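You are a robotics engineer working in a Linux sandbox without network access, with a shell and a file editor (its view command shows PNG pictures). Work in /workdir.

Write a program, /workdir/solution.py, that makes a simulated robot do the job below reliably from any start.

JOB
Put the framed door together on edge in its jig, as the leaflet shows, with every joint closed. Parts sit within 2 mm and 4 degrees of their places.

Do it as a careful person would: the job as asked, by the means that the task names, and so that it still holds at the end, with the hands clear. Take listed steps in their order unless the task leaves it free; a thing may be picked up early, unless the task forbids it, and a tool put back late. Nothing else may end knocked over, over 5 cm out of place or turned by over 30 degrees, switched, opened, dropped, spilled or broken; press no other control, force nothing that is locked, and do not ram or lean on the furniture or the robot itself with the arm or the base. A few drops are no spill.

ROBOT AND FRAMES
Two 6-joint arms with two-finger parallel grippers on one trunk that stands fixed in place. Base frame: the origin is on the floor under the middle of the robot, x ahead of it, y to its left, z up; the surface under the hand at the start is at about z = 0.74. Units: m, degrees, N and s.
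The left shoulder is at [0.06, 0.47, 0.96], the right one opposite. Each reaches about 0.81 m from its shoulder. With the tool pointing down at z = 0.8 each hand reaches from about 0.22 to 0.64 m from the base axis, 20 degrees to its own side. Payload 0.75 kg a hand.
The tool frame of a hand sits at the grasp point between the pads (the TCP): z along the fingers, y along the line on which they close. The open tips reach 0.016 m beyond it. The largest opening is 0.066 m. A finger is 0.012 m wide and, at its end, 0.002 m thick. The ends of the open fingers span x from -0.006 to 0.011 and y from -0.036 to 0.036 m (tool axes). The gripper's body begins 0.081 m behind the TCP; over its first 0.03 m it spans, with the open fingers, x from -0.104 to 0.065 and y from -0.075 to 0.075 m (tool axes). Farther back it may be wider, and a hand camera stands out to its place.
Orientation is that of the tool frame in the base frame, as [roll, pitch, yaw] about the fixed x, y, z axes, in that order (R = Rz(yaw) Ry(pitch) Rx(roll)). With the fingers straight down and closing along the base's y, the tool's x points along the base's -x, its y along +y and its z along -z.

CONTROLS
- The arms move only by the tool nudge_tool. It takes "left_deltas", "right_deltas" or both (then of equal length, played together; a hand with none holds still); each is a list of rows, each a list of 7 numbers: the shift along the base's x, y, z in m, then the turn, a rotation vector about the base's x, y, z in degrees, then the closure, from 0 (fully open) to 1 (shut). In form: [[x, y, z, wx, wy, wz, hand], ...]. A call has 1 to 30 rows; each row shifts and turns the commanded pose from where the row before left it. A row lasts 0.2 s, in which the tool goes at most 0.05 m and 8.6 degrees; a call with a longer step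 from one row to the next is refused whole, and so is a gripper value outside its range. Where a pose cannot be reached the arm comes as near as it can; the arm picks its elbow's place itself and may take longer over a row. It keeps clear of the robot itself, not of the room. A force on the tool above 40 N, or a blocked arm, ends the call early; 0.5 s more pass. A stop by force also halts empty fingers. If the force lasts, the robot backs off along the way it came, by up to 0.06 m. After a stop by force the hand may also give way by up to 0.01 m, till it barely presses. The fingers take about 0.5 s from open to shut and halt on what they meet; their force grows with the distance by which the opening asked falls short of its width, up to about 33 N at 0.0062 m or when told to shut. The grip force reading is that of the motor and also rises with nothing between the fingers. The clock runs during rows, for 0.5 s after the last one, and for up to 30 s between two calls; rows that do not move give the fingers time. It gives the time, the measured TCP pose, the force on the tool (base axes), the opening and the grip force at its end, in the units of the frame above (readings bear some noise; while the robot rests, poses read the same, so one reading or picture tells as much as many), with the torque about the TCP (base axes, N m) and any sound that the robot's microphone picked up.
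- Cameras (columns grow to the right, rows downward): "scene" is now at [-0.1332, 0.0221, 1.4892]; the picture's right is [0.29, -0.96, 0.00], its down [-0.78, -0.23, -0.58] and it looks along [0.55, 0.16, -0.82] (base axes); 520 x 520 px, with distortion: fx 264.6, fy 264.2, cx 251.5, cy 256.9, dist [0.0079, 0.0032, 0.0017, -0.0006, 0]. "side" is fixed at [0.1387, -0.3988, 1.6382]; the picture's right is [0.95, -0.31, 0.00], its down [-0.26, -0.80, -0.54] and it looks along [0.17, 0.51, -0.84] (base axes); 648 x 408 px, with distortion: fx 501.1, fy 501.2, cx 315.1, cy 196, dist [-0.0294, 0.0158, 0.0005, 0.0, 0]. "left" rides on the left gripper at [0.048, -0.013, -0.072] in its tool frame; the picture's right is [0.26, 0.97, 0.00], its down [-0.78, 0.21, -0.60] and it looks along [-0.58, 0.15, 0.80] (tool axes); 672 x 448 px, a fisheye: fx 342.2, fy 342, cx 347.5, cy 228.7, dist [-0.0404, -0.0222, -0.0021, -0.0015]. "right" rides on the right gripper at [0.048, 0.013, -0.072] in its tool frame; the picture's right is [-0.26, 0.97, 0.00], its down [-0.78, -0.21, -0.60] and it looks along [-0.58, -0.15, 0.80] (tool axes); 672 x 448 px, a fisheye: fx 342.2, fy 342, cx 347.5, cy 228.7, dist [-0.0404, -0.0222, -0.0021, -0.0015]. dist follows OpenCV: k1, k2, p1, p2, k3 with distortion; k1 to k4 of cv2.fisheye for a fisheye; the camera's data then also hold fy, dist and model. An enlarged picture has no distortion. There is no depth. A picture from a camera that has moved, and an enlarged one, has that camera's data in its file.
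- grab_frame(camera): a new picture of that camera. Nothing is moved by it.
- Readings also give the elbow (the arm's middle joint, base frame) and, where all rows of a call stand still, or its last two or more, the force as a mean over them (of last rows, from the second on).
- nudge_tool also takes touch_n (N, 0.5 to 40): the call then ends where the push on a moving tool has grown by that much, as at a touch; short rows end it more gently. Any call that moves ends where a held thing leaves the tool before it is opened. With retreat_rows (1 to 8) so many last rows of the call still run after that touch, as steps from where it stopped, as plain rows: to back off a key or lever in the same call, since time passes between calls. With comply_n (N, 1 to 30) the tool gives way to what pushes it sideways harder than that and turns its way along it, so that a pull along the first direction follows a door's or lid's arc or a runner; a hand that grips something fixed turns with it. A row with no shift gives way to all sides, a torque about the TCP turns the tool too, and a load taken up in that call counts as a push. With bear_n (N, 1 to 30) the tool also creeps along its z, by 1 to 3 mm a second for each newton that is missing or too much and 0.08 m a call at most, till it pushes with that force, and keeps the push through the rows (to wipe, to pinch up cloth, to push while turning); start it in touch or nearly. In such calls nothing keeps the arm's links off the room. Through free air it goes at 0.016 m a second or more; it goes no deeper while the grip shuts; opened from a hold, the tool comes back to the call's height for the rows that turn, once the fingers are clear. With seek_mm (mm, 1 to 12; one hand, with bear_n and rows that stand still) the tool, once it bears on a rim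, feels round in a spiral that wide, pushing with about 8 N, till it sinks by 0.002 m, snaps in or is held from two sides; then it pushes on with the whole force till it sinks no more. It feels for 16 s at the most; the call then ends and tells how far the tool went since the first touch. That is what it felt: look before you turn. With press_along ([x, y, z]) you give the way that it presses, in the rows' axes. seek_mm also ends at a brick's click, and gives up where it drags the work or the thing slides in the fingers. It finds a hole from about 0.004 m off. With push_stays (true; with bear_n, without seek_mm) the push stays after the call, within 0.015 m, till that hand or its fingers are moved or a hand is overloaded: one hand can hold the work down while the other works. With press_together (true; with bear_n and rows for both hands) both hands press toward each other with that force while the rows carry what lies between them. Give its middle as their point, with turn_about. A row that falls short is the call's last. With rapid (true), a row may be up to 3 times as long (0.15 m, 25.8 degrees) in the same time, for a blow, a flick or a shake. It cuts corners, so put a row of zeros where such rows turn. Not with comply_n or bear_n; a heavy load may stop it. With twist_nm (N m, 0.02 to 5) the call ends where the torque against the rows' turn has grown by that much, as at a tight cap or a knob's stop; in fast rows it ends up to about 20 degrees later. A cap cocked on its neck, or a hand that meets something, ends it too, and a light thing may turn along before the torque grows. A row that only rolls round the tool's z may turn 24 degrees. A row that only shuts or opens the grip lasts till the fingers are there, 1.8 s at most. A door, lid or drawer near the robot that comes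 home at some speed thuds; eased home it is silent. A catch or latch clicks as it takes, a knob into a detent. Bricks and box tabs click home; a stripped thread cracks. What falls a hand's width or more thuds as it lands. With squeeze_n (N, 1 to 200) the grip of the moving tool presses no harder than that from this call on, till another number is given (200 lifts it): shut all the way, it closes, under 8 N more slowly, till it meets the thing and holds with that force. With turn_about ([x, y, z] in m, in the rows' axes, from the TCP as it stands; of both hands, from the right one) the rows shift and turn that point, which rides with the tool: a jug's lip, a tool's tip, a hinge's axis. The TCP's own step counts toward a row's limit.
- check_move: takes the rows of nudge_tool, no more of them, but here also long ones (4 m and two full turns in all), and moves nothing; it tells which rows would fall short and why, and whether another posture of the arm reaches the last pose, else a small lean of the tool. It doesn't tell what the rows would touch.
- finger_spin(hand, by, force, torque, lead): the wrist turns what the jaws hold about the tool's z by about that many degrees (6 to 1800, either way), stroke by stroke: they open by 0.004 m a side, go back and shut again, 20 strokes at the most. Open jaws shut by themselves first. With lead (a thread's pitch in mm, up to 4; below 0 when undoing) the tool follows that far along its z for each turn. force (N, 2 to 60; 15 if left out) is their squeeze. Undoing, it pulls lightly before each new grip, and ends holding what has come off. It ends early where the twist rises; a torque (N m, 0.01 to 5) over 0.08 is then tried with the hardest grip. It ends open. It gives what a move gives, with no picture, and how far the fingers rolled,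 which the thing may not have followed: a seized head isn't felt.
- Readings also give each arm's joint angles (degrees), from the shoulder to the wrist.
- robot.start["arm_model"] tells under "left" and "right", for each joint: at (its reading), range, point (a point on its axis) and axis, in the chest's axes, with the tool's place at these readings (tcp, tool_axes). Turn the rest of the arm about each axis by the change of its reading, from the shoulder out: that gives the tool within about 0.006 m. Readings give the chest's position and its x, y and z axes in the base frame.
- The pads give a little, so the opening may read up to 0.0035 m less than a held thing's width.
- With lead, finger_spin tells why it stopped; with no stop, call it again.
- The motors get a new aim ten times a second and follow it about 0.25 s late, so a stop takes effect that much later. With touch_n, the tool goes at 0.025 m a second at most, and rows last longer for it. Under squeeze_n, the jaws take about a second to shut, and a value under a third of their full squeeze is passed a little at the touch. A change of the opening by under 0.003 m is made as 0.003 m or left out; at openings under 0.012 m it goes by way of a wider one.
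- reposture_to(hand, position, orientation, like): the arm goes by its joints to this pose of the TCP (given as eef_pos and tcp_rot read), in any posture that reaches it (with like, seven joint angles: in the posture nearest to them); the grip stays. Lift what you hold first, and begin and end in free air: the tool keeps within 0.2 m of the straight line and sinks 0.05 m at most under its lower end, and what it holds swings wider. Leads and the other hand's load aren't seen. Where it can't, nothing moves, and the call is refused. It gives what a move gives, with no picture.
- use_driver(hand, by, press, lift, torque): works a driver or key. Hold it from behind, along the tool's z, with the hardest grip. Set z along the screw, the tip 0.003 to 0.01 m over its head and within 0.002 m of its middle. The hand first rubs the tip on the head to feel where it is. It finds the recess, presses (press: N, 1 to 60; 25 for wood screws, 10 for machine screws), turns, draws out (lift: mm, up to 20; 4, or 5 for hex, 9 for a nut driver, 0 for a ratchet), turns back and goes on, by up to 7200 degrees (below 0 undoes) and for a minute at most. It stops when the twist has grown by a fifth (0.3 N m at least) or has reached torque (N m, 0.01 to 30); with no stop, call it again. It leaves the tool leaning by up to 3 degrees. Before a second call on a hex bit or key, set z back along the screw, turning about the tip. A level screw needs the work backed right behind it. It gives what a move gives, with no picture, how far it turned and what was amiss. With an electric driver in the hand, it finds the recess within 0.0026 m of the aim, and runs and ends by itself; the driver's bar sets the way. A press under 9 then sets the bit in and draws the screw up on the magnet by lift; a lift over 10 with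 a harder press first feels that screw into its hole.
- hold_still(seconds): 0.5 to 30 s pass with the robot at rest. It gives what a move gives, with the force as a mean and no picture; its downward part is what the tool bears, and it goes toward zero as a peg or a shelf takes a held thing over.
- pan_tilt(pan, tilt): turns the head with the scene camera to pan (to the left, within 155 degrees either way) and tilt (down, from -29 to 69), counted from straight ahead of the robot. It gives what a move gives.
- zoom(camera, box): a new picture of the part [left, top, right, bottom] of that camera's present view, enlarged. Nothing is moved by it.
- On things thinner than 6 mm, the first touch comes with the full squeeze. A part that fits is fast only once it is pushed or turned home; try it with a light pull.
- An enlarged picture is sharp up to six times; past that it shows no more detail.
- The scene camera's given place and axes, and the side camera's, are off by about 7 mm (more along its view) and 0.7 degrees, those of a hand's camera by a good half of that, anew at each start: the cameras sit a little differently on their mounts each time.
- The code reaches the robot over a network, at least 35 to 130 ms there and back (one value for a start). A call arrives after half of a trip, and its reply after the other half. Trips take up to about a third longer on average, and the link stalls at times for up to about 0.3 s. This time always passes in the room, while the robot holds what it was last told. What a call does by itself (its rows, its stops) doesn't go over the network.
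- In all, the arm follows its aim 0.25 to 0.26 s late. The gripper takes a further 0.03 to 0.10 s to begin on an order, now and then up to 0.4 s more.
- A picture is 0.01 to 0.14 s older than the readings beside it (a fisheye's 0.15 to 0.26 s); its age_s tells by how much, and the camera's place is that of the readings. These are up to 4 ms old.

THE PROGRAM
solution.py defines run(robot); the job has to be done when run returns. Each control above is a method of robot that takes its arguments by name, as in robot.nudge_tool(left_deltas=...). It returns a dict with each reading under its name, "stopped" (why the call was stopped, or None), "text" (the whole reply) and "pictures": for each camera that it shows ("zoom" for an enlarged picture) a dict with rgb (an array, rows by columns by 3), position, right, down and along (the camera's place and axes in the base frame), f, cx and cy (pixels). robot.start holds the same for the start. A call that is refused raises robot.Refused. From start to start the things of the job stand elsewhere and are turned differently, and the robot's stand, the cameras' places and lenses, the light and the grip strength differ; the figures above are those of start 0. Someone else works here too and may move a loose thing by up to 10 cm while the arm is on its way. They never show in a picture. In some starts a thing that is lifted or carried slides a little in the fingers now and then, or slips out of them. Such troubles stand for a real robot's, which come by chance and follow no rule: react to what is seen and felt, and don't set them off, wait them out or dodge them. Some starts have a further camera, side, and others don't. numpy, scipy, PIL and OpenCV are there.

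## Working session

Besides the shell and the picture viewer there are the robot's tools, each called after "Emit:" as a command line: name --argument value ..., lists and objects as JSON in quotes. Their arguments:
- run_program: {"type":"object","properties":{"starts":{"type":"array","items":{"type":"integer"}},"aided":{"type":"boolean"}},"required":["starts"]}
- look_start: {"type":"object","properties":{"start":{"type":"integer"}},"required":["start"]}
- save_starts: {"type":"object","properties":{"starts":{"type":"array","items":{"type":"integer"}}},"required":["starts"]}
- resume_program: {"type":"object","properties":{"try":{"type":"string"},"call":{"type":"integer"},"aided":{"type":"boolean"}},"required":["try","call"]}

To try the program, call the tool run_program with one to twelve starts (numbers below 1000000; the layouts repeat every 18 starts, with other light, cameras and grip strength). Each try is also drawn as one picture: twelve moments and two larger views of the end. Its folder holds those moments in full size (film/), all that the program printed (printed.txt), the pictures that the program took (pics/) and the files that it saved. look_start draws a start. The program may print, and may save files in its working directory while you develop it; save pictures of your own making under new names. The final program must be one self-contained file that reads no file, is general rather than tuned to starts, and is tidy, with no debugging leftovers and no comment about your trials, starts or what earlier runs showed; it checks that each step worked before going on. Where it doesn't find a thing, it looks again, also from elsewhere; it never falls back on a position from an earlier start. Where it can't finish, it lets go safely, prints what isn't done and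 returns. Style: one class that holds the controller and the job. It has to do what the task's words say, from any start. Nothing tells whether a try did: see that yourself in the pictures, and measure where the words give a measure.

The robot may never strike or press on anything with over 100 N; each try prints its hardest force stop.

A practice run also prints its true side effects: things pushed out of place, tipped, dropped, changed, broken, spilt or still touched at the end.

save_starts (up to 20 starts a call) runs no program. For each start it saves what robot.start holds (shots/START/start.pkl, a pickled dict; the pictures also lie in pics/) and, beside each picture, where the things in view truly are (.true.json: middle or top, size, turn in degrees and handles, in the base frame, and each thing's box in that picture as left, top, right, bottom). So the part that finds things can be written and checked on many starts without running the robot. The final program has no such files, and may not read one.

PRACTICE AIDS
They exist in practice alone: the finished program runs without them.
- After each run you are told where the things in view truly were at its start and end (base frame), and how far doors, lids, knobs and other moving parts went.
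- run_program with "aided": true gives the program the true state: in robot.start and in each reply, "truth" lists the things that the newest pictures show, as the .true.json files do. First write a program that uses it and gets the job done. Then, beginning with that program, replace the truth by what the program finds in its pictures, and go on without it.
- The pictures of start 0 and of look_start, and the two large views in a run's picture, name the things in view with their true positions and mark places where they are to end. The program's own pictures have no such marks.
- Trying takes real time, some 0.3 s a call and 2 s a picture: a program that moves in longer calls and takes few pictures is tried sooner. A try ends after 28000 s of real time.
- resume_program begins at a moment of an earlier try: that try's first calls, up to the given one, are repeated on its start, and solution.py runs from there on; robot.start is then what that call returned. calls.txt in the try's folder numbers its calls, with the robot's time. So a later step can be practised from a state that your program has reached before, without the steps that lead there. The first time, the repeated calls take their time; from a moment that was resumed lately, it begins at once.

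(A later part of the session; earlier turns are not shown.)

```bash
cd /workdir && wc -l src/* && ls runs/019_start12 | head -100 | tr '\n' ' '; cat sum.sh; cat build.sh; cat ed.py
```

```text
  147 src/a_geom.py
  148 src/b_vision.py
   72 src/c_arm.py
   53 src/d_things.py
  101 src/e_fit.py
  154 src/f_search.py
   81 src/g_grasps.py
  526 src/m_class.py
  407 src/n_job.py
    4 src/y_run.py
  135 src/z_dev.py
 1828 total
calls.txt f001.jpg f002.jpg f003.jpg f004.jpg f005.jpg f006.jpg f007.jpg f008.jpg f009.jpg f010.jpg f011.jpg f012.jpg f013.jpg f014.jpg f015.jpg f016.jpg f017.jpg f018.jpg f019.jpg f020.jpg f021.jpg f022.jpg f023.jpg f024.jpg f025.jpg f026.jpg f027.jpg f028.jpg f029.jpg f030.jpg f031.jpg f032.jpg f033.jpg f034.jpg f035.jpg f036.jpg f037.jpg f038.jpg f039.jpg f040.jpg f041.jpg f042.jpg f043.jpg f044.jpg f045.jpg f046.jpg f047.jpg f048.jpg f049.jpg f050.jpg film film.png log.txt pics printed.txt s009.pkl s009plan.pkl s010.pkl s011.pkl s012.pkl s013.pkl s014.pkl s015.pkl s016.pkl s017.pkl s018.pkl s019.pkl s020.pkl s020plan.pkl s021.pkl s022.pkl s023.pkl s024.pkl s025.pkl s026.pkl s027.pkl s028.pkl s029.pkl s030.pkl s031.pkl s032.pkl s033.pkl s034.pkl s035.pkl s036.pkl s037.pkl s038.pkl s038plan.pkl s039.pkl s040.pkl s041.pkl s042.pkl s043.pkl s044.pkl s045.pkl s046.pkl s047.pkl s048.pkl s049.pkl #!/bin/bash
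# sum.sh NNN : short summary of the runs with that number
for d in /workdir/runs/$1_start*; do echo "== $(basename $d) $(grep ^cpu $d/log.txt | cut -c1-8) pecks: $(grep '^peck' $d/log.txt | awk '{print $2}' | uniq -c | tr -s ' \n' ' ')"; grep -E 'TROUBLE|Error|rescue' $d/log.txt | uniq -c | cut -c5-${2:-130} | head -${3:-7}; done
#!/bin/bash
# build.sh [main.py] : dev build; build.sh final : final build
cd /workdir
if [ "$1" = final ]; then cat src/[a-y]_*.py | grep -v '# DEV$' > solution.py; else
cat src/[a-x]_*.py src/z_dev.py > solution.py
{ echo "DEV_MAIN = r'''"; cat "${1:-main3.py}"; echo "'''"; } >> solution.py; fi
python3 -m py_compile solution.py
def sub(f,a,b):
    import glob
    f=glob.glob(f'/workdir/src/{f}_*.py')[0]
    s=open(f).read(); assert s.count(a)==1,(f,a,s.count(a)); open(f,'w').write(s.replace(a,b))
def between(f,a,b,new):
    """Replaces from the start of a up to (not including) b."""
    import glob
    f=glob.glob(f'/workdir/src/{f}_*.py')[0]
    s=open(f).read(); assert s.count(a)==1,(f,a,s.count(a)); i=s.index(a); j=s.index(b,i+1) if b else len(s); open(f,'w').write(s[:i]+new+s[j:])
```

```bash
cd /workdir && cat src/a_geom.py src/c_arm.py src/d_things.py src/g_grasps.py
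```

```text
"""Puts a framed door together on edge in its jig."""
import heapq
import itertools
from collections import Counter, namedtuple
from types import SimpleNamespace

import cv2
import numpy as np
from scipy.spatial.transform import Rotation

MM = 1e-3
DEG = np.pi / 180
X, Y, Z = np.eye(3)
HANDS = ("left", "right")
BLUE, WOOD, BOARD, ROBOT = 1, 2, 3, 4
DOWN = np.diag([-1.0, 1.0, -1.0])
WORK_MIDDLE = np.array([0.45, 0.0, 0.758])
ROUNDS, PATIENCE = 24, 4


# ---------------------------------------------------------------- poses

def turn(vector):
    """Rotation matrix of a rotation vector."""
    return cv2.Rodrigues(np.array(vector, float))[0]


def turn_vector(matrix):
    return Rotation.from_matrix(matrix).as_rotvec()


def pose(place=(0, 0, 0), axes=np.eye(3)):
    result = np.eye(4)
    result[:3, :3], result[:3, 3] = axes, place
    return result


def inverse(frame):
    return pose(-frame[:3, :3].T @ frame[:3, 3], frame[:3, :3].T)


def carry(frame, points):
    return np.asarray(points) @ frame[:3, :3].T + frame[:3, 3]


def moved(frame, step):
    """The frame shifted by step[:3] and turned about its own origin by step[3:], in outer axes."""
    return pose(frame[:3, 3] + step[:3], turn(step[3:]) @ frame[:3, :3])


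def step_between(start, end):
    return np.r_[end[:3, 3] - start[:3, 3], turn_vector(end[:3, :3] @ start[:3, :3].T)]


def shifted(frame, shift):
    return pose(frame[:3, 3] + shift, frame[:3, :3])


def swung(frame, pivot, vector):
    """The frame turned about a point of the outer frame."""
    axes = turn(vector)
    return pose(pivot - axes @ pivot, axes) @ frame


def levered(lever):
    """How a step of a frame moves another one that rides on it at the end of a lever."""
    return np.block([[np.eye(3), np.cross(lever, np.eye(3))], [np.zeros((3, 3)), np.eye(3)]])


def unit(vectors):
    return vectors / np.maximum(np.linalg.norm(vectors, axis=-1, keepdims=True), 1e-12)


# ---------------------------------------------------------------- shapes

def box(x, y, z, paint):
    """A box given by its spans in mm."""
    spans = np.sort(np.array([x, y, z], float), axis=1) * MM
    return spans[:, 0], spans[:, 1], paint


def trough(length, width, height, slot_length, slot_width, depth, paint):
    """A bar with a closed slot in its top, as five boxes about its middle."""
    a, b, c, d, e = length / 2, width / 2, height / 2, slot_length / 2, slot_width / 2
    boxes = [box((-a, a), (-b, b), (-c, c - depth), paint)]
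    for side in (-1, 1):
        boxes.append(box((-a, a), (side * e, side * b), (-c, c), paint))
        boxes.append(box((side * d, side * a), (-b, b), (-c, c), paint))
    return boxes


def shape(boxes):
    """Faces (as half-spaces) of a union of boxes, and points 1 mm apart along its edges."""
    low, high, paint = (np.array(column) for column in zip(*boxes))
    cuts = [np.unique(np.r_[low[:, axis], high[:, axis]].round(7)) for axis in range(3)]
    middles = np.stack(np.meshgrid(*[(c[1:] + c[:-1]) / 2 for c in cuts], indexing="ij"), -1)[..., None, :]
    filled = np.pad(((middles > low) & (middles < high)).all(-1).any(-1), 1).astype(int)
    points, tangents, outline = [], [], []
    for axis in range(3):
        others = [a for a in range(3) if a != axis]
        cells = filled.transpose(axis, *others)
        around = cells[:, 1:, 1:] + cells[:, 1:, :-1] + cells[:, :-1, 1:] + cells[:, :-1, :-1]
        change = np.diff(around % 2, axis=0).transpose(1, 2, 0)
        for (j, k, first), (_, _, last) in zip(np.argwhere(change > 0), np.argwhere(change < 0)):
            along = np.arange(cuts[axis][first] + 0.7 * MM, cuts[axis][last] - 0.5 * MM, MM)
            line = np.empty((len(along), 3))
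            line[:, axis], line[:, others] = along, (cuts[others[0]][j], cuts[others[1]][k])
            points.append(line)
            outline.append(line[np.linspace(0, len(line) - 1, len(line) // 12 + 2).astype(int)] if len(line) > 5 else line[:0])
            tangents.append(np.tile(np.eye(3)[axis], (len(along), 1)))
    return SimpleNamespace(
        normals=np.tile(np.r_[np.eye(3), -np.eye(3)], (len(low), 1, 1)), offsets=np.c_[high, -low], paint=paint,
        points=np.concatenate(points), tangents=np.concatenate(tangents), outline=np.concatenate(outline),
        lines=np.repeat(np.arange(len(points)), [len(line) for line in points]),
        half=np.abs(np.r_[low, high]).max(0), body=np.abs(np.r_[low, high][np.tile(paint == paint[0], 2)]).max(0))


def solids(placed):
    """All convex pieces of some (shape, pose) pairs, in the outer frame."""
    normals = [form.normals @ frame[:3, :3].T for form, frame in placed]
    offsets = [form.offsets + n @ frame[:3, 3] for (form, frame), n in zip(placed, normals)]
    return SimpleNamespace(normals=np.concatenate(normals), offsets=np.concatenate(offsets),
                           paint=np.concatenate([form.paint for form, _ in placed]))


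def cast(pieces, origin, rays):
    """Distance, paint and face normal of what each ray meets first."""
    normals = pieces.normals.transpose(1, 0, 2).astype(np.float32)
    room = (pieces.offsets - pieces.normals @ origin).T.astype(np.float32)[:, :, None]
    closing = normals @ rays.T.astype(np.float32)
    reach = room / np.where(closing == 0, np.float32(1e-12), closing)
    entries = np.where(closing < 0, reach, -np.inf)
    enter, leave = entries.max(0), np.where(closing >= 0, reach, np.inf).min(0)
    distance = np.where((enter < leave) & (enter > 0), enter, 9.0)
    piece, index = distance.argmin(0), np.arange(len(rays))
    face = entries[:, piece, index].argmax(0)
    distance = distance[piece, index]
    return distance, np.where(distance < 9, pieces.paint[piece], 0), pieces.normals[piece, face]


def clearance(placed, pieces):
    """About the least distance from the edges of some placed shapes to the pieces; below 0 where they overlap."""
    points = np.concatenate([carry(frame, form.outline) for form, frame in placed]).astype(np.float32)
    normals, offsets = pieces.normals.astype(np.float32), pieces.offsets.astype(np.float32)
    middle = points.mean(0)
    near = (normals @ middle - offsets).max(1) < np.linalg.norm(points - middle, axis=1).max() + 0.05
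    return (normals[near].transpose(1, 0, 2) @ points.T - offsets[near].T[:, :, None]).max(0).min(initial=0.05)


# ---------------------------------------------------------------- arms

def other_hand(hand):
    return HANDS[hand == "left"]


def arm_chain(start, hand):
    """The six working joints of an arm, in the base frame."""
    model = start["arm_model"][hand]
    chest = pose(start["chest position"], Rotation.from_matrix(np.array(start["chest axes"]).T).as_matrix())
    used = np.flatnonzero(np.any(model["axis"], axis=1))
    tool = pose(model["tcp"], Rotation.from_matrix(np.array(model["tool_axes"]).T).as_matrix())
    return SimpleNamespace(
        used=used, at=np.array(model["at"])[used] * DEG, limits=np.array(model["range"])[used].T * DEG,
        points=carry(chest, model["point"])[used], axes=unit(np.array(model["axis"])[used] @ chest[:3, :3].T),
        tool=chest @ tool)


def forward(chain, joints):
    """The tool's pose, how it moves with each joint, and a point on each joint's axis."""
    frame, axes, points = np.eye(4), np.empty((6, 3)), np.empty((6, 3))
    for joint, angle in enumerate(joints - chain.at):
        axes[joint], points[joint] = frame[:3, :3] @ chain.axes[joint], carry(frame, chain.points[joint])
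        frame = swung(frame, points[joint], angle * axes[joint])
    tool = frame @ chain.tool
    return SimpleNamespace(tool=tool, points=points, axes=axes,
                           slopes=np.c_[np.cross(axes, tool[:3, 3] - points), axes].T)


def angle_about(axis, start, end):
    across = axis[[1, 2, 0]] * start[[2, 0, 1]] - axis[[2, 0, 1]] * start[[1, 2, 0]]
    return np.arctan2(across @ end, start @ end - (axis @ start) * (axis @ end))


def backward(chain, tool):
    """Joint angles that give a tool pose with the elbow up and the wrist bent down; None out of reach."""
    axes, (_, shoulder, elbow, _, wrist, _) = chain.axes, chain.points
    motion = tool @ inverse(chain.tool)
    upper, fore, reach = elbow - shoulder, wrist - elbow, carry(motion, wrist) - shoulder
    cosine = (reach @ reach - upper @ upper - fore @ fore) / (2 * np.sqrt((upper @ upper) * (fore @ fore)))
    if abs(cosine) > 1:
        return None
    change = np.empty(6)
    change[0] = angle_about(axes[0], upper + fore, reach)
    change[2] = np.arccos(cosine) - angle_about(axes[2], upper, fore)
    waist = turn(change[0] * axes[0])
    change[1] = angle_about(axes[1], upper + turn(change[2] * axes[2]) @ fore, reach @ waist)
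    rest = (waist @ turn((change[1] + change[2]) * axes[1])).T @ motion[:3, :3]
    bend = angle_about(axes[4], axes[3], axes[5])
    bent = np.arccos(np.clip(axes[3] @ rest @ axes[5], -1, 1))
    change[4] = (np.pi - bent if abs(bend - chain.at[4]) > 0.3 else bent) - chain.at[4]
    pitch = turn(change[4] * axes[4])
    change[3] = angle_about(axes[3], pitch @ axes[5], rest @ axes[5])
    change[5] = angle_about(axes[5], axes[4], (turn(change[3] * axes[3]) @ pitch).T @ rest @ axes[4])
    joints = (chain.at + change + np.pi) % (2 * np.pi) - np.pi
    for _ in range(2):
        arm = forward(chain, joints)
        miss = step_between(arm.tool, tool)
        joints += np.linalg.solve(arm.slopes.T @ arm.slopes + 1e-6 * np.eye(6), arm.slopes.T @ miss)
    return joints


def read_joints(chain, reply, hand):
    """Joint angles from a reply, sharpened by its finer reading of the tool's place."""
    joints = np.array(reply[hand + "_joint angles"])[chain.used] * DEG
    arm = forward(chain, joints)
    tool = pose(reply[hand + "_eef_pos"], Rotation.from_euler("xyz", reply[hand + "_tcp_rot"], degrees=True).as_matrix())
    weights = np.repeat([0.1 * DEG / (0.1 * MM), 1], 3)
    slopes = arm.slopes * weights[:, None]
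    return joints + np.linalg.solve(slopes.T @ slopes + np.eye(6), slopes.T @ (step_between(arm.tool, tool) * weights))


# ---------------------------------------------------------------- the things and the robot's own shape

def board_boxes():
    """The board with its holders and fences, about the middle of its top: x along it, y away from the robot."""
    boxes = [box((-350, 350), (-170, 170), (-18, 0), BOARD)]
    for end in (-1, 1):
        boxes.append(box((-100, 100), (50 + 41 * end, 50 + 52.6 * end), (0, 10), WOOD))
        boxes.append(box((166 * end, 177.6 * end), (25, 75), (0, 10), WOOD))
        for side in (-1, 1):
            boxes.append(box((-275 + 4 * side, -275 + 15.6 * side), (50 + 58 * end, 50 + 82 * end), (0, 16), WOOD))
            for middle in (-175, 175):
                boxes.append(box((middle + 88 * end, middle + 112 * end), (-100 + 10.5 * side, -100 + 22 * side),
                                 (0, 16), WOOD))
    return boxes


def rail_boxes():
    """An upright rail with its groove toward x."""
    boxes = [box((-25, 12), (-9.5, 9.5), (-48, 48), BLUE)]
    for side in (-1, 1):
        boxes.append(box((-25, 25), (3.3 * side, 9.5 * side), (-48, 48), BLUE))
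        boxes.append(box((-18.5, 12), (-2.9, 2.9), (48 * side, 60 * side), WOOD))
    return boxes


STILE = shape(trough(296, 19, 50, 284, 6.6, 13, BLUE))
RAIL = shape(rail_boxes())
FORMS = {"board": shape(board_boxes()), "jig": shape(trough(330, 80, 35, 297.2, 20.2, 20, WOOD)),
         "lower stile": STILE, "first rail": RAIL, "second rail": RAIL,
         "panel": shape([box((-110.5, 110.5), (-3, 3), (-60, 60), BLUE)]), "upper stile": STILE}
PARTS = list(FORMS)[2:]
RAILS = ("first rail", "second rail")
# Where the board has places for the things, in its own frame.
HOMES = {"board": pose(), "jig": pose((0, 0.05, 0.0175)), "lower stile": pose((-0.175, -0.1, 0.025)),
         "first rail": pose((0.222, 0.06, 0.0095), turn(90 * DEG * X)),
         "second rail": pose((0.307, 0.06, 0.0095), turn(90 * DEG * X)),
         "panel": pose((-0.275, 0.05, 0.06), turn(90 * DEG * Z)),
         "upper stile": pose((0.175, -0.1, 0.025), turn(np.pi * X))}

# The table, and the room behind the board where the leaflet stands.
SURROUNDINGS = shape([box((-700, 700), (-350, 500), (-60, -18), BOARD), box((-400, 400), (235, 500), (-18, 260), BOARD)])

# A finger in the tool's frame, from its inner face outward: (z from, z to, x from, x to, thickness).
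FINGER_SLICES = ((6, 16.5, -7.5, 11.5, 5), (-6, 6, -10, 13, 8), (-20, -6, -14, 16, 11), (-36, -20, -19, 20, 15),
                 (-55, -36, -25, 25, 20), (-82, -55, -28, 28, 26))
FINGERS = [shape([box((a, b), (0, side * thick), (low, high), ROBOT) for low, high, a, b, thick in FINGER_SLICES])
           for side in (-1, 1)]
PALM = shape([box((-28, 28), (-76, 76), (-116, -80), ROBOT), box((-32, 32), (-35, 35), (-225, -116), ROBOT),
              box((-106, -28), (-27, 27), (-150, -88), ROBOT), box((28, 68), (-27, 27), (-98, -66), ROBOT)])
LINK = shape([box((-25, 325), (-42, 42), (-35, 35), ROBOT)])
STAND = shape([box((-400, 198), (-600, 600), (-180, -155), ROBOT)])


# ---------------------------------------------------------------- grasps and joints

PAD = np.array([2.5, 0, 8]) * MM


def grasps_of(form):
    """All ways to pinch a part: tool poses in its frame, their widths, and how poorly the pads lie on it."""
    half, frames, widths, flaws = form.body, [], [], []
    for closing in np.flatnonzero(half < 0.028):
        first, second = (axis for axis in range(3) if axis != closing)
        spans = [np.linspace(-1, 1, 2 * int(half[axis] / (2 * MM + half[axis] / 22)) + 1) * (half[axis] - 2 * MM)
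                 for axis in (first, second)]
        spots = np.zeros((len(spans[0]) * len(spans[1]), 3))
        spots[:, [first, second]] = list(itertools.product(*spans))
        for angle, sign in itertools.product(np.arange(0, 360, 7.5) * DEG, (-1, 1)):
            ahead, across = np.cos(angle) * np.eye(3)[first] + np.sin(angle) * np.eye(3)[second], sign * np.eye(3)[closing]
            axes = np.c_[np.cross(across, ahead), across, ahead]
            depth = ((half + spots * np.sign(ahead)) / np.maximum(np.abs(ahead), 1e-6))[:, [first, second]].min(1)
            edge = (half - np.abs(spots + 5 * MM * ahead))[:, [first, second]].min(1)
            good = (depth > 7 * MM) & (depth < 0.042) & (edge > 2 * MM)
            frames += [pose(spot - axes @ PAD, axes) for spot in spots[good]]
            widths += [2 * half[closing]] * good.sum()
            flaws += list(np.maximum(0.02 - depth[good], 0) / 0.008 + np.maximum(0.01 - edge[good], 0) / 0.008)
    return SimpleNamespace(frames=np.array(frames), widths=np.array(widths), flaws=np.array(flaws))


def opening_for(width):
    return min(width + 0.022, 0.066)


def hand_shapes(tool, width):
    return [(finger, tool @ pose(side * width / 2 * Y)) for finger, side in zip(FINGERS, (-1, 1))] + [(PALM, tool)]


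def can_meet(giver, taker):
    """Whether two hands have room to hold a part at once, coming from different sides."""
    first, second = giver.grasp, taker.grasp
    if np.linalg.norm(carry(first, PAD) - carry(second, PAD)) < 0.03 or abs(first[:3, 2] @ second[:3, 2] + 0.15) > 0.65:
        return False
    return clearance(hand_shapes(second, opening_for(taker.width)), solids(hand_shapes(first, opening_for(giver.width)))) > 0.012


def backed_off(tool, distance):
    """The tool drawn back along its fingers and upward."""
    return shifted(tool, distance * unit(0.6 * Z - tool[:3, 2]))


# How a part goes into the frame, one end first, in the frame's axes (x along the jig's slot, z up).
# stage: its step in the leaflet; on: what its place is measured from; height: of its middle over that thing's;
# lead: the corner that enters first, from the part's middle; depth: how far that sinks in all;
# inset: how far short of its place along x it enters; tilt: at that time.
Joint = namedtuple("Joint", "stage on height lead depth inset tilt")
RAIL_JOINT = Joint(3, "lower stile", 73 * MM, (18.5 * MM, -60 * MM), 12 * MM, 9 * MM, 8 * DEG)
JOINTS = {"lower stile": Joint(2, "jig", 22.5 * MM, (148 * MM, -25 * MM), 20 * MM, 9 * MM, 4 * DEG),
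          "first rail": RAIL_JOINT, "second rail": RAIL_JOINT,
          "panel": Joint(4, "lower stile", 72 * MM, (110.5 * MM, -60 * MM), 109 * MM, 5 * MM, 8 * DEG),
          "upper stile": Joint(5, "lower stile", 146 * MM, (141.5 * MM, -25 * MM), 12 * MM, -6 * MM, 7 * DEG)}
RAIL_PLACE = 123 * MM
# How a hand brings a part to rest at a seat, from a pose above it; into the frame, with which end first and which way round.
Way = namedtuple("Way", "hand seat above cost end twin", defaults=[None, None])


def seat_of(name, base, end):
    """A part's pose in the finished door; for a rail, at that end (1 or -1 along the base's x)."""
    if FORMS[name] is RAIL:
        return base @ pose((end * RAIL_PLACE, 0, JOINTS[name].height), turn(np.pi * (end > 0) * Z))
    return base @ pose(JOINTS[name].height * Z, turn(np.pi * (name == "upper stile") * X))


def against(name):
    """The inset at which a part bears lightly on the stop at its leading end."""
    return -np.sign(JOINTS[name].inset) * 2.5 * MM


def on_way_in(name, base, seat, end, height, inset, tilt):
    """The part's pose with its leading corner at a height over its last place, set back and tilted."""
    along, up = JOINTS[name].lead
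    corner = seat[:3, 3] + base[:3, :3] @ (end * along, 0, up)
    return shifted(swung(seat, corner, end * tilt * base[:3, 1]), base[:3, :3] @ (-end * inset, 0, height))
```

```bash
cd /workdir && cat src/n_job.py
```

```text
    # ------------------------------------------------------------ choosing hands and grasps

    def strain(self, hand, part, grasps):
        """How awkward each grasp is with the part in a pose; infinite where it is plainly out of reach."""
        tools = part @ grasps.frames
        ahead, pads = tools[:, :3, 2], tools[:, :3, 3] + tools[:, :3, :3] @ PAD
        arm = self.posture(hand)
        wrist = tools[:, :3, 3] - ahead * np.linalg.norm(arm.tool[:3, 3] - arm.points[4]) - arm.points[1]
        reach = np.linalg.norm(wrist, axis=1)
        lever = np.abs((np.cross(part[:3, 3] - pads, Z) * tools[:, :3, 1]).sum(1))
        cost = (lever / 0.06) ** 2 + 1.2 * (1 + ahead[:, 2]) + (np.maximum(reach - 0.55, 0) / 0.04) ** 2
        return np.where((reach < 0.594) & (ahead[:, 2] < -0.15), cost, np.inf)

    def fits(self, hand, tools, width, pieces, margin):
        """Whether the hand can well take these poses, the first of them open and clear of the pieces."""
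        joints = []
        for tool in tools:
            joints.append(self.joints_for(hand, tool, 7 * DEG))
            if joints[-1] is None or np.abs(joints[-1] - joints[0]).max() > 45 * DEG:
                return False
        bodies = self.bodies(hand, joints[0], opening_for(width))
        return clearance(bodies[:2], pieces) > margin and clearance(bodies[2:4], pieces) > 8 * MM

    def cheapest(self, costs, surcharge, count):
        """A few cheap ones of many choices as (cost, index), best first; an infinite surcharge rules a choice out."""
        order = np.argsort(costs + self.random.uniform(0, 0.1, len(costs)))[:2500]
        totals = ((costs[index] + surcharge(index), index) for index in order if np.isfinite(costs[index]))
        return sorted(itertools.islice((total for total in totals if np.isfinite(total[0])), count))

    def rise(self, name):
        """How far a part has to be lifted to be clear of all around it."""
        around = self.obstacles(None, name)
        return next((rise for rise in np.arange(0, 0.14, 5 * MM)
                     if clearance([(FORMS[name], shifted(self.poses[name], rise * Z))], around) > 0.017), 0.03)

    def ways_in(self, name, ends):
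        """The ways to set a part in: by which hand, which end first and which way round."""
        joint, base, ways = JOINTS[name], self.base(name), []
        for hand, end, twin in itertools.product(HANDS, ends, twins(name)):
            seat = seat_of(name, base, end) @ twin
            above = on_way_in(name, base, seat, end, joint.depth + 0.02, joint.inset, joint.tilt)
            ways.append(Way(hand, seat, above, 0.6 * (end * base[1, 0] * self.arms[hand].side < 0), end, twin))
        return ways

    def ways_down(self, name):
        """Ways to lay a part on a free spot of the board; the panel goes back into its holder."""
        form, board, around = FORMS[name], self.poses["board"], self.obstacles(None, name)
        spots = list(board @ HOMES[name] @ twins(name))
        for _ in range(5000 * (name != "panel")):
            place = carry(board, self.random.uniform(-1, 1, 3) * (0.28, 0.13, 0))
            spots.append(laid_flat(form, pose(place, Rotation.from_quat(self.random.normal(size=4)).as_matrix()), board))
        free = (spot for spot in spots if (name == "panel" or spot[2, 3] - board[2, 3] < 0.03
                                           and clearance([(form, shifted(spot, 8 * MM * Z))], around) > 7 * MM))
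        return [Way(hand, spot, shifted(spot, 0.04 * Z), 0) for spot in itertools.islice(free, 12) for hand in HANDS]

    def plan(self, name, ways):
        """Chooses how to bring a part to the end of one of the ways, with one or two handovers if no one hold does
        it all. Gives the holds in their order, and the way."""
        part, form, holder = self.poses[name], FORMS[name], self.holder(name)
        grasps, itself, rise = grasps_of(form), solids([(form, np.eye(4))]), self.rise(name)
        around, loose = self.obstacles(None, name), solids(self.things(name, "board"))
        taking = {hand: self.strain(hand, part, grasps) for hand in HANDS}
        if holder:
            grasps.frames[0], grasps.widths[0], grasps.flaws[0] = inverse(self.arms[holder].grip), self.arms[holder].width, 0
            taking = {hand: np.where((np.arange(len(grasps.frames)) == 0) & (hand == holder), 0, np.inf) for hand in HANDS}

        def hold(hand, index):
            return SimpleNamespace(hand=hand, grasp=grasps.frames[index], width=grasps.widths[index])

        def crowding(hand, index, resting, above):
            grasp, width = grasps.frames[index], grasps.widths[index]
            tools = [resting @ grasp, backed_off(resting @ grasp, 0.045), above @ grasp]
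            if clearance([(PALM, grasp)], itself) < 5 * MM or not self.fits(hand, tools, width, around, 0):
                return np.inf
            return (max(0.012 - clearance(hand_shapes(tools[0], opening_for(width)), loose), 0) / 0.007) ** 2

        def to_take(hand, index):
            return 0 if holder else crowding(hand, index, part, shifted(part, rise * Z))

        def to_set(way, index):
            return crowding(way.hand, index, way.seat, way.above)

        def to_take_and_set(way, index):
            cost = to_take(way.hand, index)
            return cost + to_set(way, index) if np.isfinite(cost) else cost

        def setting(way):
            return np.maximum(self.strain(way.hand, way.above, grasps), self.strain(way.hand, way.seat, grasps)) + grasps.flaws + way.cost

        def linked(*holds):
            for giver, taker in zip(holds, holds[1:]):
                taker.meeting = self.meeting_pose(form, giver, taker, around)
                if taker.meeting is None:
                    return False
            return True

        direct = [(cost, way, index) for way in ways for cost, index in self.cheapest(
            setting(way) + 0.5 * taking[way.hand], lambda index: to_take_and_set(way, index), 20)]
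        if direct:
            _, way, index = min(direct, key=lambda entry: entry[0])
            return [hold(way.hand, index)], way
        takes = [(cost, hold(hand, index)) for hand in HANDS
                 for cost, index in self.cheapest(taking[hand] + grasps.flaws, lambda index: to_take(hand, index), 150)]
        sets = [(cost, hold(way.hand, index), way) for way in ways
                for cost, index in self.cheapest(setting(way), lambda index: to_set(way, index), 600 // len(ways))]
        pairs = [(first + last, giver, setter, way) for first, giver in takes for last, setter, way in sets]
        pairs.sort(key=lambda entry: entry[0])
        for _, giver, setter, way in pairs:
            if giver.hand != setter.hand and linked(giver, setter):
                return [giver, setter], way
        sound = np.flatnonzero(grasps.flaws < 0.5)
        for _, giver, setter, way in [pair for pair in pairs if pair[1].hand == pair[2].hand][:300]:
            for index in self.random.choice(sound, 60):
                middle = hold(other_hand(giver.hand), index)
                if can_meet(giver, middle) and can_meet(middle, setter) and linked(giver, middle, setter):
                    return [giver, middle, setter], way
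        raise Trouble(f"the hands can't bring the {name} to its place")

    def meeting_pose(self, form, giver, taker, around):
        """The lowest pose over the board in which one hand can take a part from the other, each from its own side."""
        if not can_meet(giver, taker):
            return None
        first, second = giver.grasp, taker.grasp
        down, across = unit(first[:3, 2] + second[:3, 2]), unit(first[:3, 2] - second[:3, 2])
        toward = self.arms[taker.hand].side * Y
        for height, lean in itertools.product(np.arange(0.06, 0.23, 0.02), (15, 35, -5)):
            ahead = turn(-lean * DEG * Y) @ -Z
            axes = np.c_[ahead, toward, np.cross(ahead, toward)] @ np.c_[down, across, np.cross(down, across)].T
            meeting = pose((self.poses["jig"][0, 3] - 0.1, 0, WORK_MIDDLE[2] + height), axes)
            if clearance([(form, meeting)], around) > 0.025 and all(
                    self.fits(hold.hand, [meeting @ hold.grasp, meeting @ hold.grasp @ pose(-0.05 * Z)], hold.width, around, 0.025)
                    for hold in (giver, taker)):
                return meeting
        return None

    # ------------------------------------------------------------ taking and letting go

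    def close_on(self, name, hold):
        """Brings the open hand from near by around a part and shuts it."""
        hand, near = hold.hand, hold.grasp @ pose(-0.02 * Z)
        self.glide(hand, self.poses[name] @ near)
        self.settle(hand, self.poses[name] @ near)
        self.look_at(name, [hand])
        self.glide(hand, self.poses[name] @ hold.grasp, pace=0.006)
        self.settle(hand, self.poses[name] @ hold.grasp)
        self.set_fingers(hand, 0)
        if not max(hold.width - 5 * MM, 2.5 * MM) < self.arms[hand].width < hold.width + 3 * MM:
            raise Trouble(f"the fingers didn't close on the {name}")

    def hold(self, hand, name):
        self.arms[hand].load, self.arms[hand].grip = name, inverse(self.tool(hand)) @ self.poses[name]

    def let_go(self, hand):
        self.arms[hand].load = None
        self.set_fingers(hand, opening_for(self.arms[hand].width))

    def lift(self, hand):
        """Lifts the held part clear and makes sure that it has come along."""
        name = self.arms[hand].load
        for _ in range(3):
            self.glide(hand, shifted(self.tool(hand), (self.rise(name) + 3 * MM) * Z), pace=0.008)
            self.look_at(name, [hand])
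            if self.rise(name) < 8 * MM:
                return

    def draw_back(self, hand):
        """Opens an empty hand, takes it out of the work the way that has most room, and parks it."""
        arm, pieces = self.arms[hand], self.obstacles(hand)
        if arm.closure == 1:
            self.let_go(hand)
        if self.room(hand, arm.joints, pieces) < 0.02:
            tool = self.tool(hand)
            outs = [backed_off(tool, 0.04), tool @ pose(-0.045 * Z), shifted(tool, 0.04 * Z)]
            outs = [out for out in outs if self.joints_for(hand, out) is not None]
            if outs:
                self.glide(hand, max(outs, key=lambda out: clearance(hand_shapes(out, arm.width), pieces)))
        self.travel(hand, self.parking(hand))

    def pick_up(self, name, hold):
        self.set_fingers(hold.hand, opening_for(hold.width))
        self.travel(hold.hand, backed_off(self.poses[name] @ hold.grasp, 0.045))
        self.look_at(name, [hold.hand])
        self.close_on(name, hold)
        self.set_in.discard(name)
        self.hold(hold.hand, name)
        self.lift(hold.hand)

    def hand_over(self, name, taker):
        giver = self.holder(name)
        self.steer(giver, taker.meeting, far=True)
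        self.set_fingers(taker.hand, opening_for(taker.width))
        self.travel(taker.hand, self.poses[name] @ taker.grasp @ pose(-0.05 * Z))
        self.look_at(name, HANDS)
        self.close_on(name, taker)
        self.arms[giver].load = None
        self.hold(taker.hand, name)
        self.let_go(giver)
        self.glide(giver, self.tool(giver) @ pose(-0.05 * Z))
        self.travel(giver, self.parking(giver))
        self.look_at(name, [taker.hand])

    def fetch(self, name, ways):
        """Takes a part, if it isn't held yet, into the hold for the best of the ways. Gives that way."""
        holds, way = self.plan(name, ways)
        self.note("plan", name, way.end, [(h.hand, h.grasp[:3, 3] * 1e3, h.grasp[:3, 2], float(h.width)) for h in holds], holds[-1].meeting[:3, 3] if len(holds) > 1 else "")  # DEV
        self.draw_back(other_hand(holds[0].hand))
        if not self.holder(name):
            self.pick_up(name, holds[0])
        for taker in holds[1:]:
            self.hand_over(name, taker)
        return way

    def put_down(self, name):
        way = self.fetch(name, self.ways_down(name))
        self.steer(way.hand, way.above, far=True)
        self.look_at(name, [way.hand])
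        self.steer(way.hand, shifted(way.seat, 0.02 * Z))
        self.steer(way.hand, shifted(way.seat, -3 * MM * Z), pace=0.004, free=False)
        self.draw_back(way.hand)

    # ------------------------------------------------------------ setting in

    def steer(self, hand, *parts, far=False, **options):
        """Moves the held part through poses near by, or by a free way to a far one."""
        tools = [part @ inverse(self.arms[hand].grip) for part in parts]
        (self.travel if far else self.glide)(hand, *tools, **options)

    def mouth(self, name, end):
        """The middle of the opening (or tenon) that a part's corner has to meet at one end, as it stands now."""
        joint, base = JOINTS[name], self.base(name)
        corner = seat_of(name, base, end)[:3, 3] + base[:3, :3] @ (end * joint.lead[0], 0, joint.lead[1] + joint.depth)
        mate = joint.on
        if name in ("panel", "upper stile"):
            mate = next(rail for rail in RAILS if self.end_of(rail) == end)
        return carry(self.poses[mate], carry(inverse(self.poses[mate]), corner) * (1, 0, 1))

    def corner_miss(self, name, end):
        """How far the held part's lower corner at one end is from its opening: along the slot, across it and upward."""
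        along, up = JOINTS[name].lead
        part, axes = self.poses[name], self.base(name)[:3, :3]
        return (carry(part, np.rint(part[:3, :3].T @ axes) @ (end * along, 0, up)) - self.mouth(name, end)) @ axes

    def is_in(self, name, end):
        _, across, height = self.corner_miss(name, end)
        return height < -2 * MM and abs(across) < 7 * MM

    def coming_in(self, name, way, height, inset, tilt=0.0, aside=0.0):
        """The part's pose on its way in, with its leading corner in line with the opening or aside from that."""
        base = self.base(name)
        part = on_way_in(name, base, seat_of(name, base, way.end) @ way.twin, way.end, height, inset, tilt)
        return shifted(part, base[:3, 1] * (aside + (self.mouth(name, way.end) - base[:3, 3]) @ base[:3, 1]))

    def find_mouth(self, name, end, pose_for, free):
        """Lowers a corner onto its opening, looks, and tries again beside that until it has gone in.

        pose_for(aside, height) gives the part's pose with that corner beside and over the opening.
        Gives how far aside the hand had to aim."""
        hand, aside = self.holder(name), 0.0
        for attempt in range(12):
            self.steer(hand, pose_for(aside, 4 * MM), pace=0.005, free=free)
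            if attempt == 0:
                self.look_at(name, [hand], self.mouth(name, end))
                self.steer(hand, pose_for(aside, 4 * MM), pace=0.005, free=free)
            self.steer(hand, pose_for(aside, -6 * MM), pace=0.003, free=False)
            self.look_at(name, [hand], self.mouth(name, end))
            self.note("peck", name, end, "trim", round(aside * 1e3, 2), "miss", self.corner_miss(name, end) * 1e3)  # DEV
            if self.is_in(name, end):
                return aside
            aside -= 0.6 * self.corner_miss(name, end)[1]
        raise Trouble(f"the {name} doesn't go in")

    def enter(self, name, way):
        """Gets the tilted part's leading corner into its opening and slides it along to the stop."""
        joint = JOINTS[name]
        self.steer(way.hand, self.coming_in(name, way, joint.depth + 0.02, joint.inset, joint.tilt), far=True)
        self.look_at(name, [way.hand], self.mouth(name, way.end))
        aside = self.find_mouth(name, way.end, lambda aside, height: self.coming_in(
            name, way, joint.depth + height, joint.inset, joint.tilt, aside), True)
        slide = [self.coming_in(name, way, joint.depth - 8 * MM, inset, joint.tilt, aside) for inset in (joint.inset, against(name))]
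        self.steer(way.hand, *slide, pace=0.003, free=False)
        self.look_at(name, [way.hand], self.mouth(name, way.end))
        self.note("slid", self.corner_miss(name, way.end) * 1e3, self.corner_miss(name, -way.end) * 1e3)  # DEV
        if not self.is_in(name, way.end):
            raise Trouble(f"the {name} came out again")
        return aside

    def level_stile(self, name, way, aside):
        """Lowers a stile's far end into place, pressing harder toward the stop each time that it lands on the rim."""
        joint = JOINTS[name]
        for push in (1, 1.7, 2.4, 3):
            levelling = [self.coming_in(name, way, joint.depth - (8 + push) * MM, push * against(name), tilt, aside) for tilt in (3.5 * DEG, 0)]
            self.steer(way.hand, *levelling, pace=0.003, free=False)
            self.look_at(name, [way.hand])
            self.note("level", push, self.corner_miss(name, way.end) * 1e3, self.corner_miss(name, -way.end) * 1e3)  # DEV
            if self.is_in(name, -way.end):
                return
        raise Trouble(f"the far end of the {name} doesn't go in")

    def level_panel(self, way, aside):
        """Swings the panel's far corner into the other rail's groove."""
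        joint, end = JOINTS["panel"], way.end
        span = 2 * joint.lead[0]

        def far_corner(beside, height):
            part = self.coming_in("panel", way, joint.depth - 0.014, against("panel"), (0.014 + height) / span, aside)
            beside += (self.mouth("panel", -end) - self.mouth("panel", end)) @ self.base("panel")[:3, 1] - aside
            return swung(part, self.mouth("panel", end), -end * beside / span * Z)

        self.find_mouth("panel", -end, far_corner, False)
        self.steer(way.hand, self.coming_in("panel", way, joint.depth - 0.02, 0, 0, aside), pace=0.004, free=False)

    def press_home(self, name, way, aside):
        """Brings the level part to its place along the jig and presses it down until its joints are closed."""
        inset, corners = against(name) * (name in RAILS), corners_of(FORMS[name])
        for heights, slack in (((4 * MM,) * 3, 0.7 * MM), ((-5 * MM, -8 * MM, -10 * MM), 1.1 * MM)):
            for height in heights:
                self.steer(way.hand, self.coming_in(name, way, height, inset, 0, aside), pace=0.004, free=False)
                self.look_at(name, [way.hand])
                gap = (carry(self.poses[name], corners) - carry(self.seat(name), corners))[:, 2].max()
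                beyond = way.end * self.off_centre(name)
                self.note("seated", round(height * 1e3), "gap", round(gap * 1e3, 1), "beyond", round(beyond * 1e3, 2), "inset", round(inset * 1e3, 1), step_between(self.seat(name), self.poses[name]) * U)  # DEV
                if abs(beyond) > slack:
                    inset += np.clip(beyond, -2 * MM, 2 * MM)
                elif height > 0 or gap < 2.5 * MM:
                    break
        if gap > 7 * MM:
            raise Trouble(f"the {name} doesn't go down")

    def set_part(self, name, way):
        """Sets the held part into the frame: tilted, one corner first, along to the end, level and down."""
        aside = self.enter(name, way)
        if name == "panel":
            self.level_panel(way, aside)
        elif name not in RAILS:
            self.level_stile(name, way, aside)
        self.press_home(name, way, aside)
        self.let_go(way.hand)
        self.set_in.add(name)
        self.glide(way.hand, backed_off(self.tool(way.hand), 0.04))
        self.look_at(name, [way.hand])

    # ------------------------------------------------------------ the job

    def next_step(self):
        """The first part of the leaflet that isn't in the door yet, and the ends at which it may go in.
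        Of the rails, one that is held comes first, then one that stands in the frame, then the right one."""
        name = next((name for name in PARTS if name not in self.set_in), None)
        if name not in RAILS:
            return name, (-1, 1)
        ends = {1, -1} - {self.end_of(rail) for rail in RAILS if rail in self.set_in}
        loose = [rail for rail in RAILS if rail not in self.set_in and rail in self.poses]
        near = [rail for rail in loose if self.end_of(rail) in ends and apart(RAIL, self.poses[rail], self.seat(rail)) < 0.05]
        name = max(loose, key=lambda rail: (bool(self.holder(rail)), rail in near, -self.poses[rail][1, 3]), default=name)
        return name, (self.end_of(name) if name in near else max(ends),)

    def take_step(self, name, ends):
        """Sets a part in; another one that a hand still holds is laid down first."""
        for arm in self.arms.values():
            if arm.load and arm.load != name:
                self.put_down(arm.load)
        if self.lost:
            raise Trouble(f"the {' and the '.join(self.lost)} can't be found")
        self.set_part(name, self.fetch(name, self.ways_in(name, ends)))

    def clear_hands(self):
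        """Parks the empty hands and lifts what the others hold."""
        for hand in sorted(HANDS, key=lambda hand: bool(self.arms[hand].load)):
            if self.arms[hand].load:
                self.lift(hand)
            else:
                self.draw_back(hand)
                self.reposture(hand)

    def build(self):
        """Goes through the leaflet, looking anew before each step, until the door stands with the hands clear."""
        troubles = Counter()
        for _ in range(ROUNDS):
            try:
                if not self.ready:
                    self.get_ready()
                self.clear_hands()
                self.survey()
                name, ends = self.next_step()
                if not name:
                    print("The door stands in its jig with all joints closed.")
                    return
                self.take_step(name, ends)
            except (Trouble, self.robot.Refused) as trouble:
                print(f"Looking again: {trouble}.")
                self.note("TROUBLE", trouble)  # DEV
                troubles[str(trouble)] += 1
                if troubles[str(trouble)] == PATIENCE:
                    break
        self.give_up()

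    def give_up(self):
        """Lays down what is held, parks the hands and tells what is missing."""
        for hand, arm in self.arms.items():
            try:
                if arm.load:
                    self.put_down(arm.load)
                if self.ready:
                    self.draw_back(hand)
            except (Trouble, self.robot.Refused) as trouble:
                print(f"The {hand} hand stays where it is: {trouble}.")
        print("Not done. Not in the door:", ", ".join(name for name in PARTS if name not in self.set_in) or "nothing")
```

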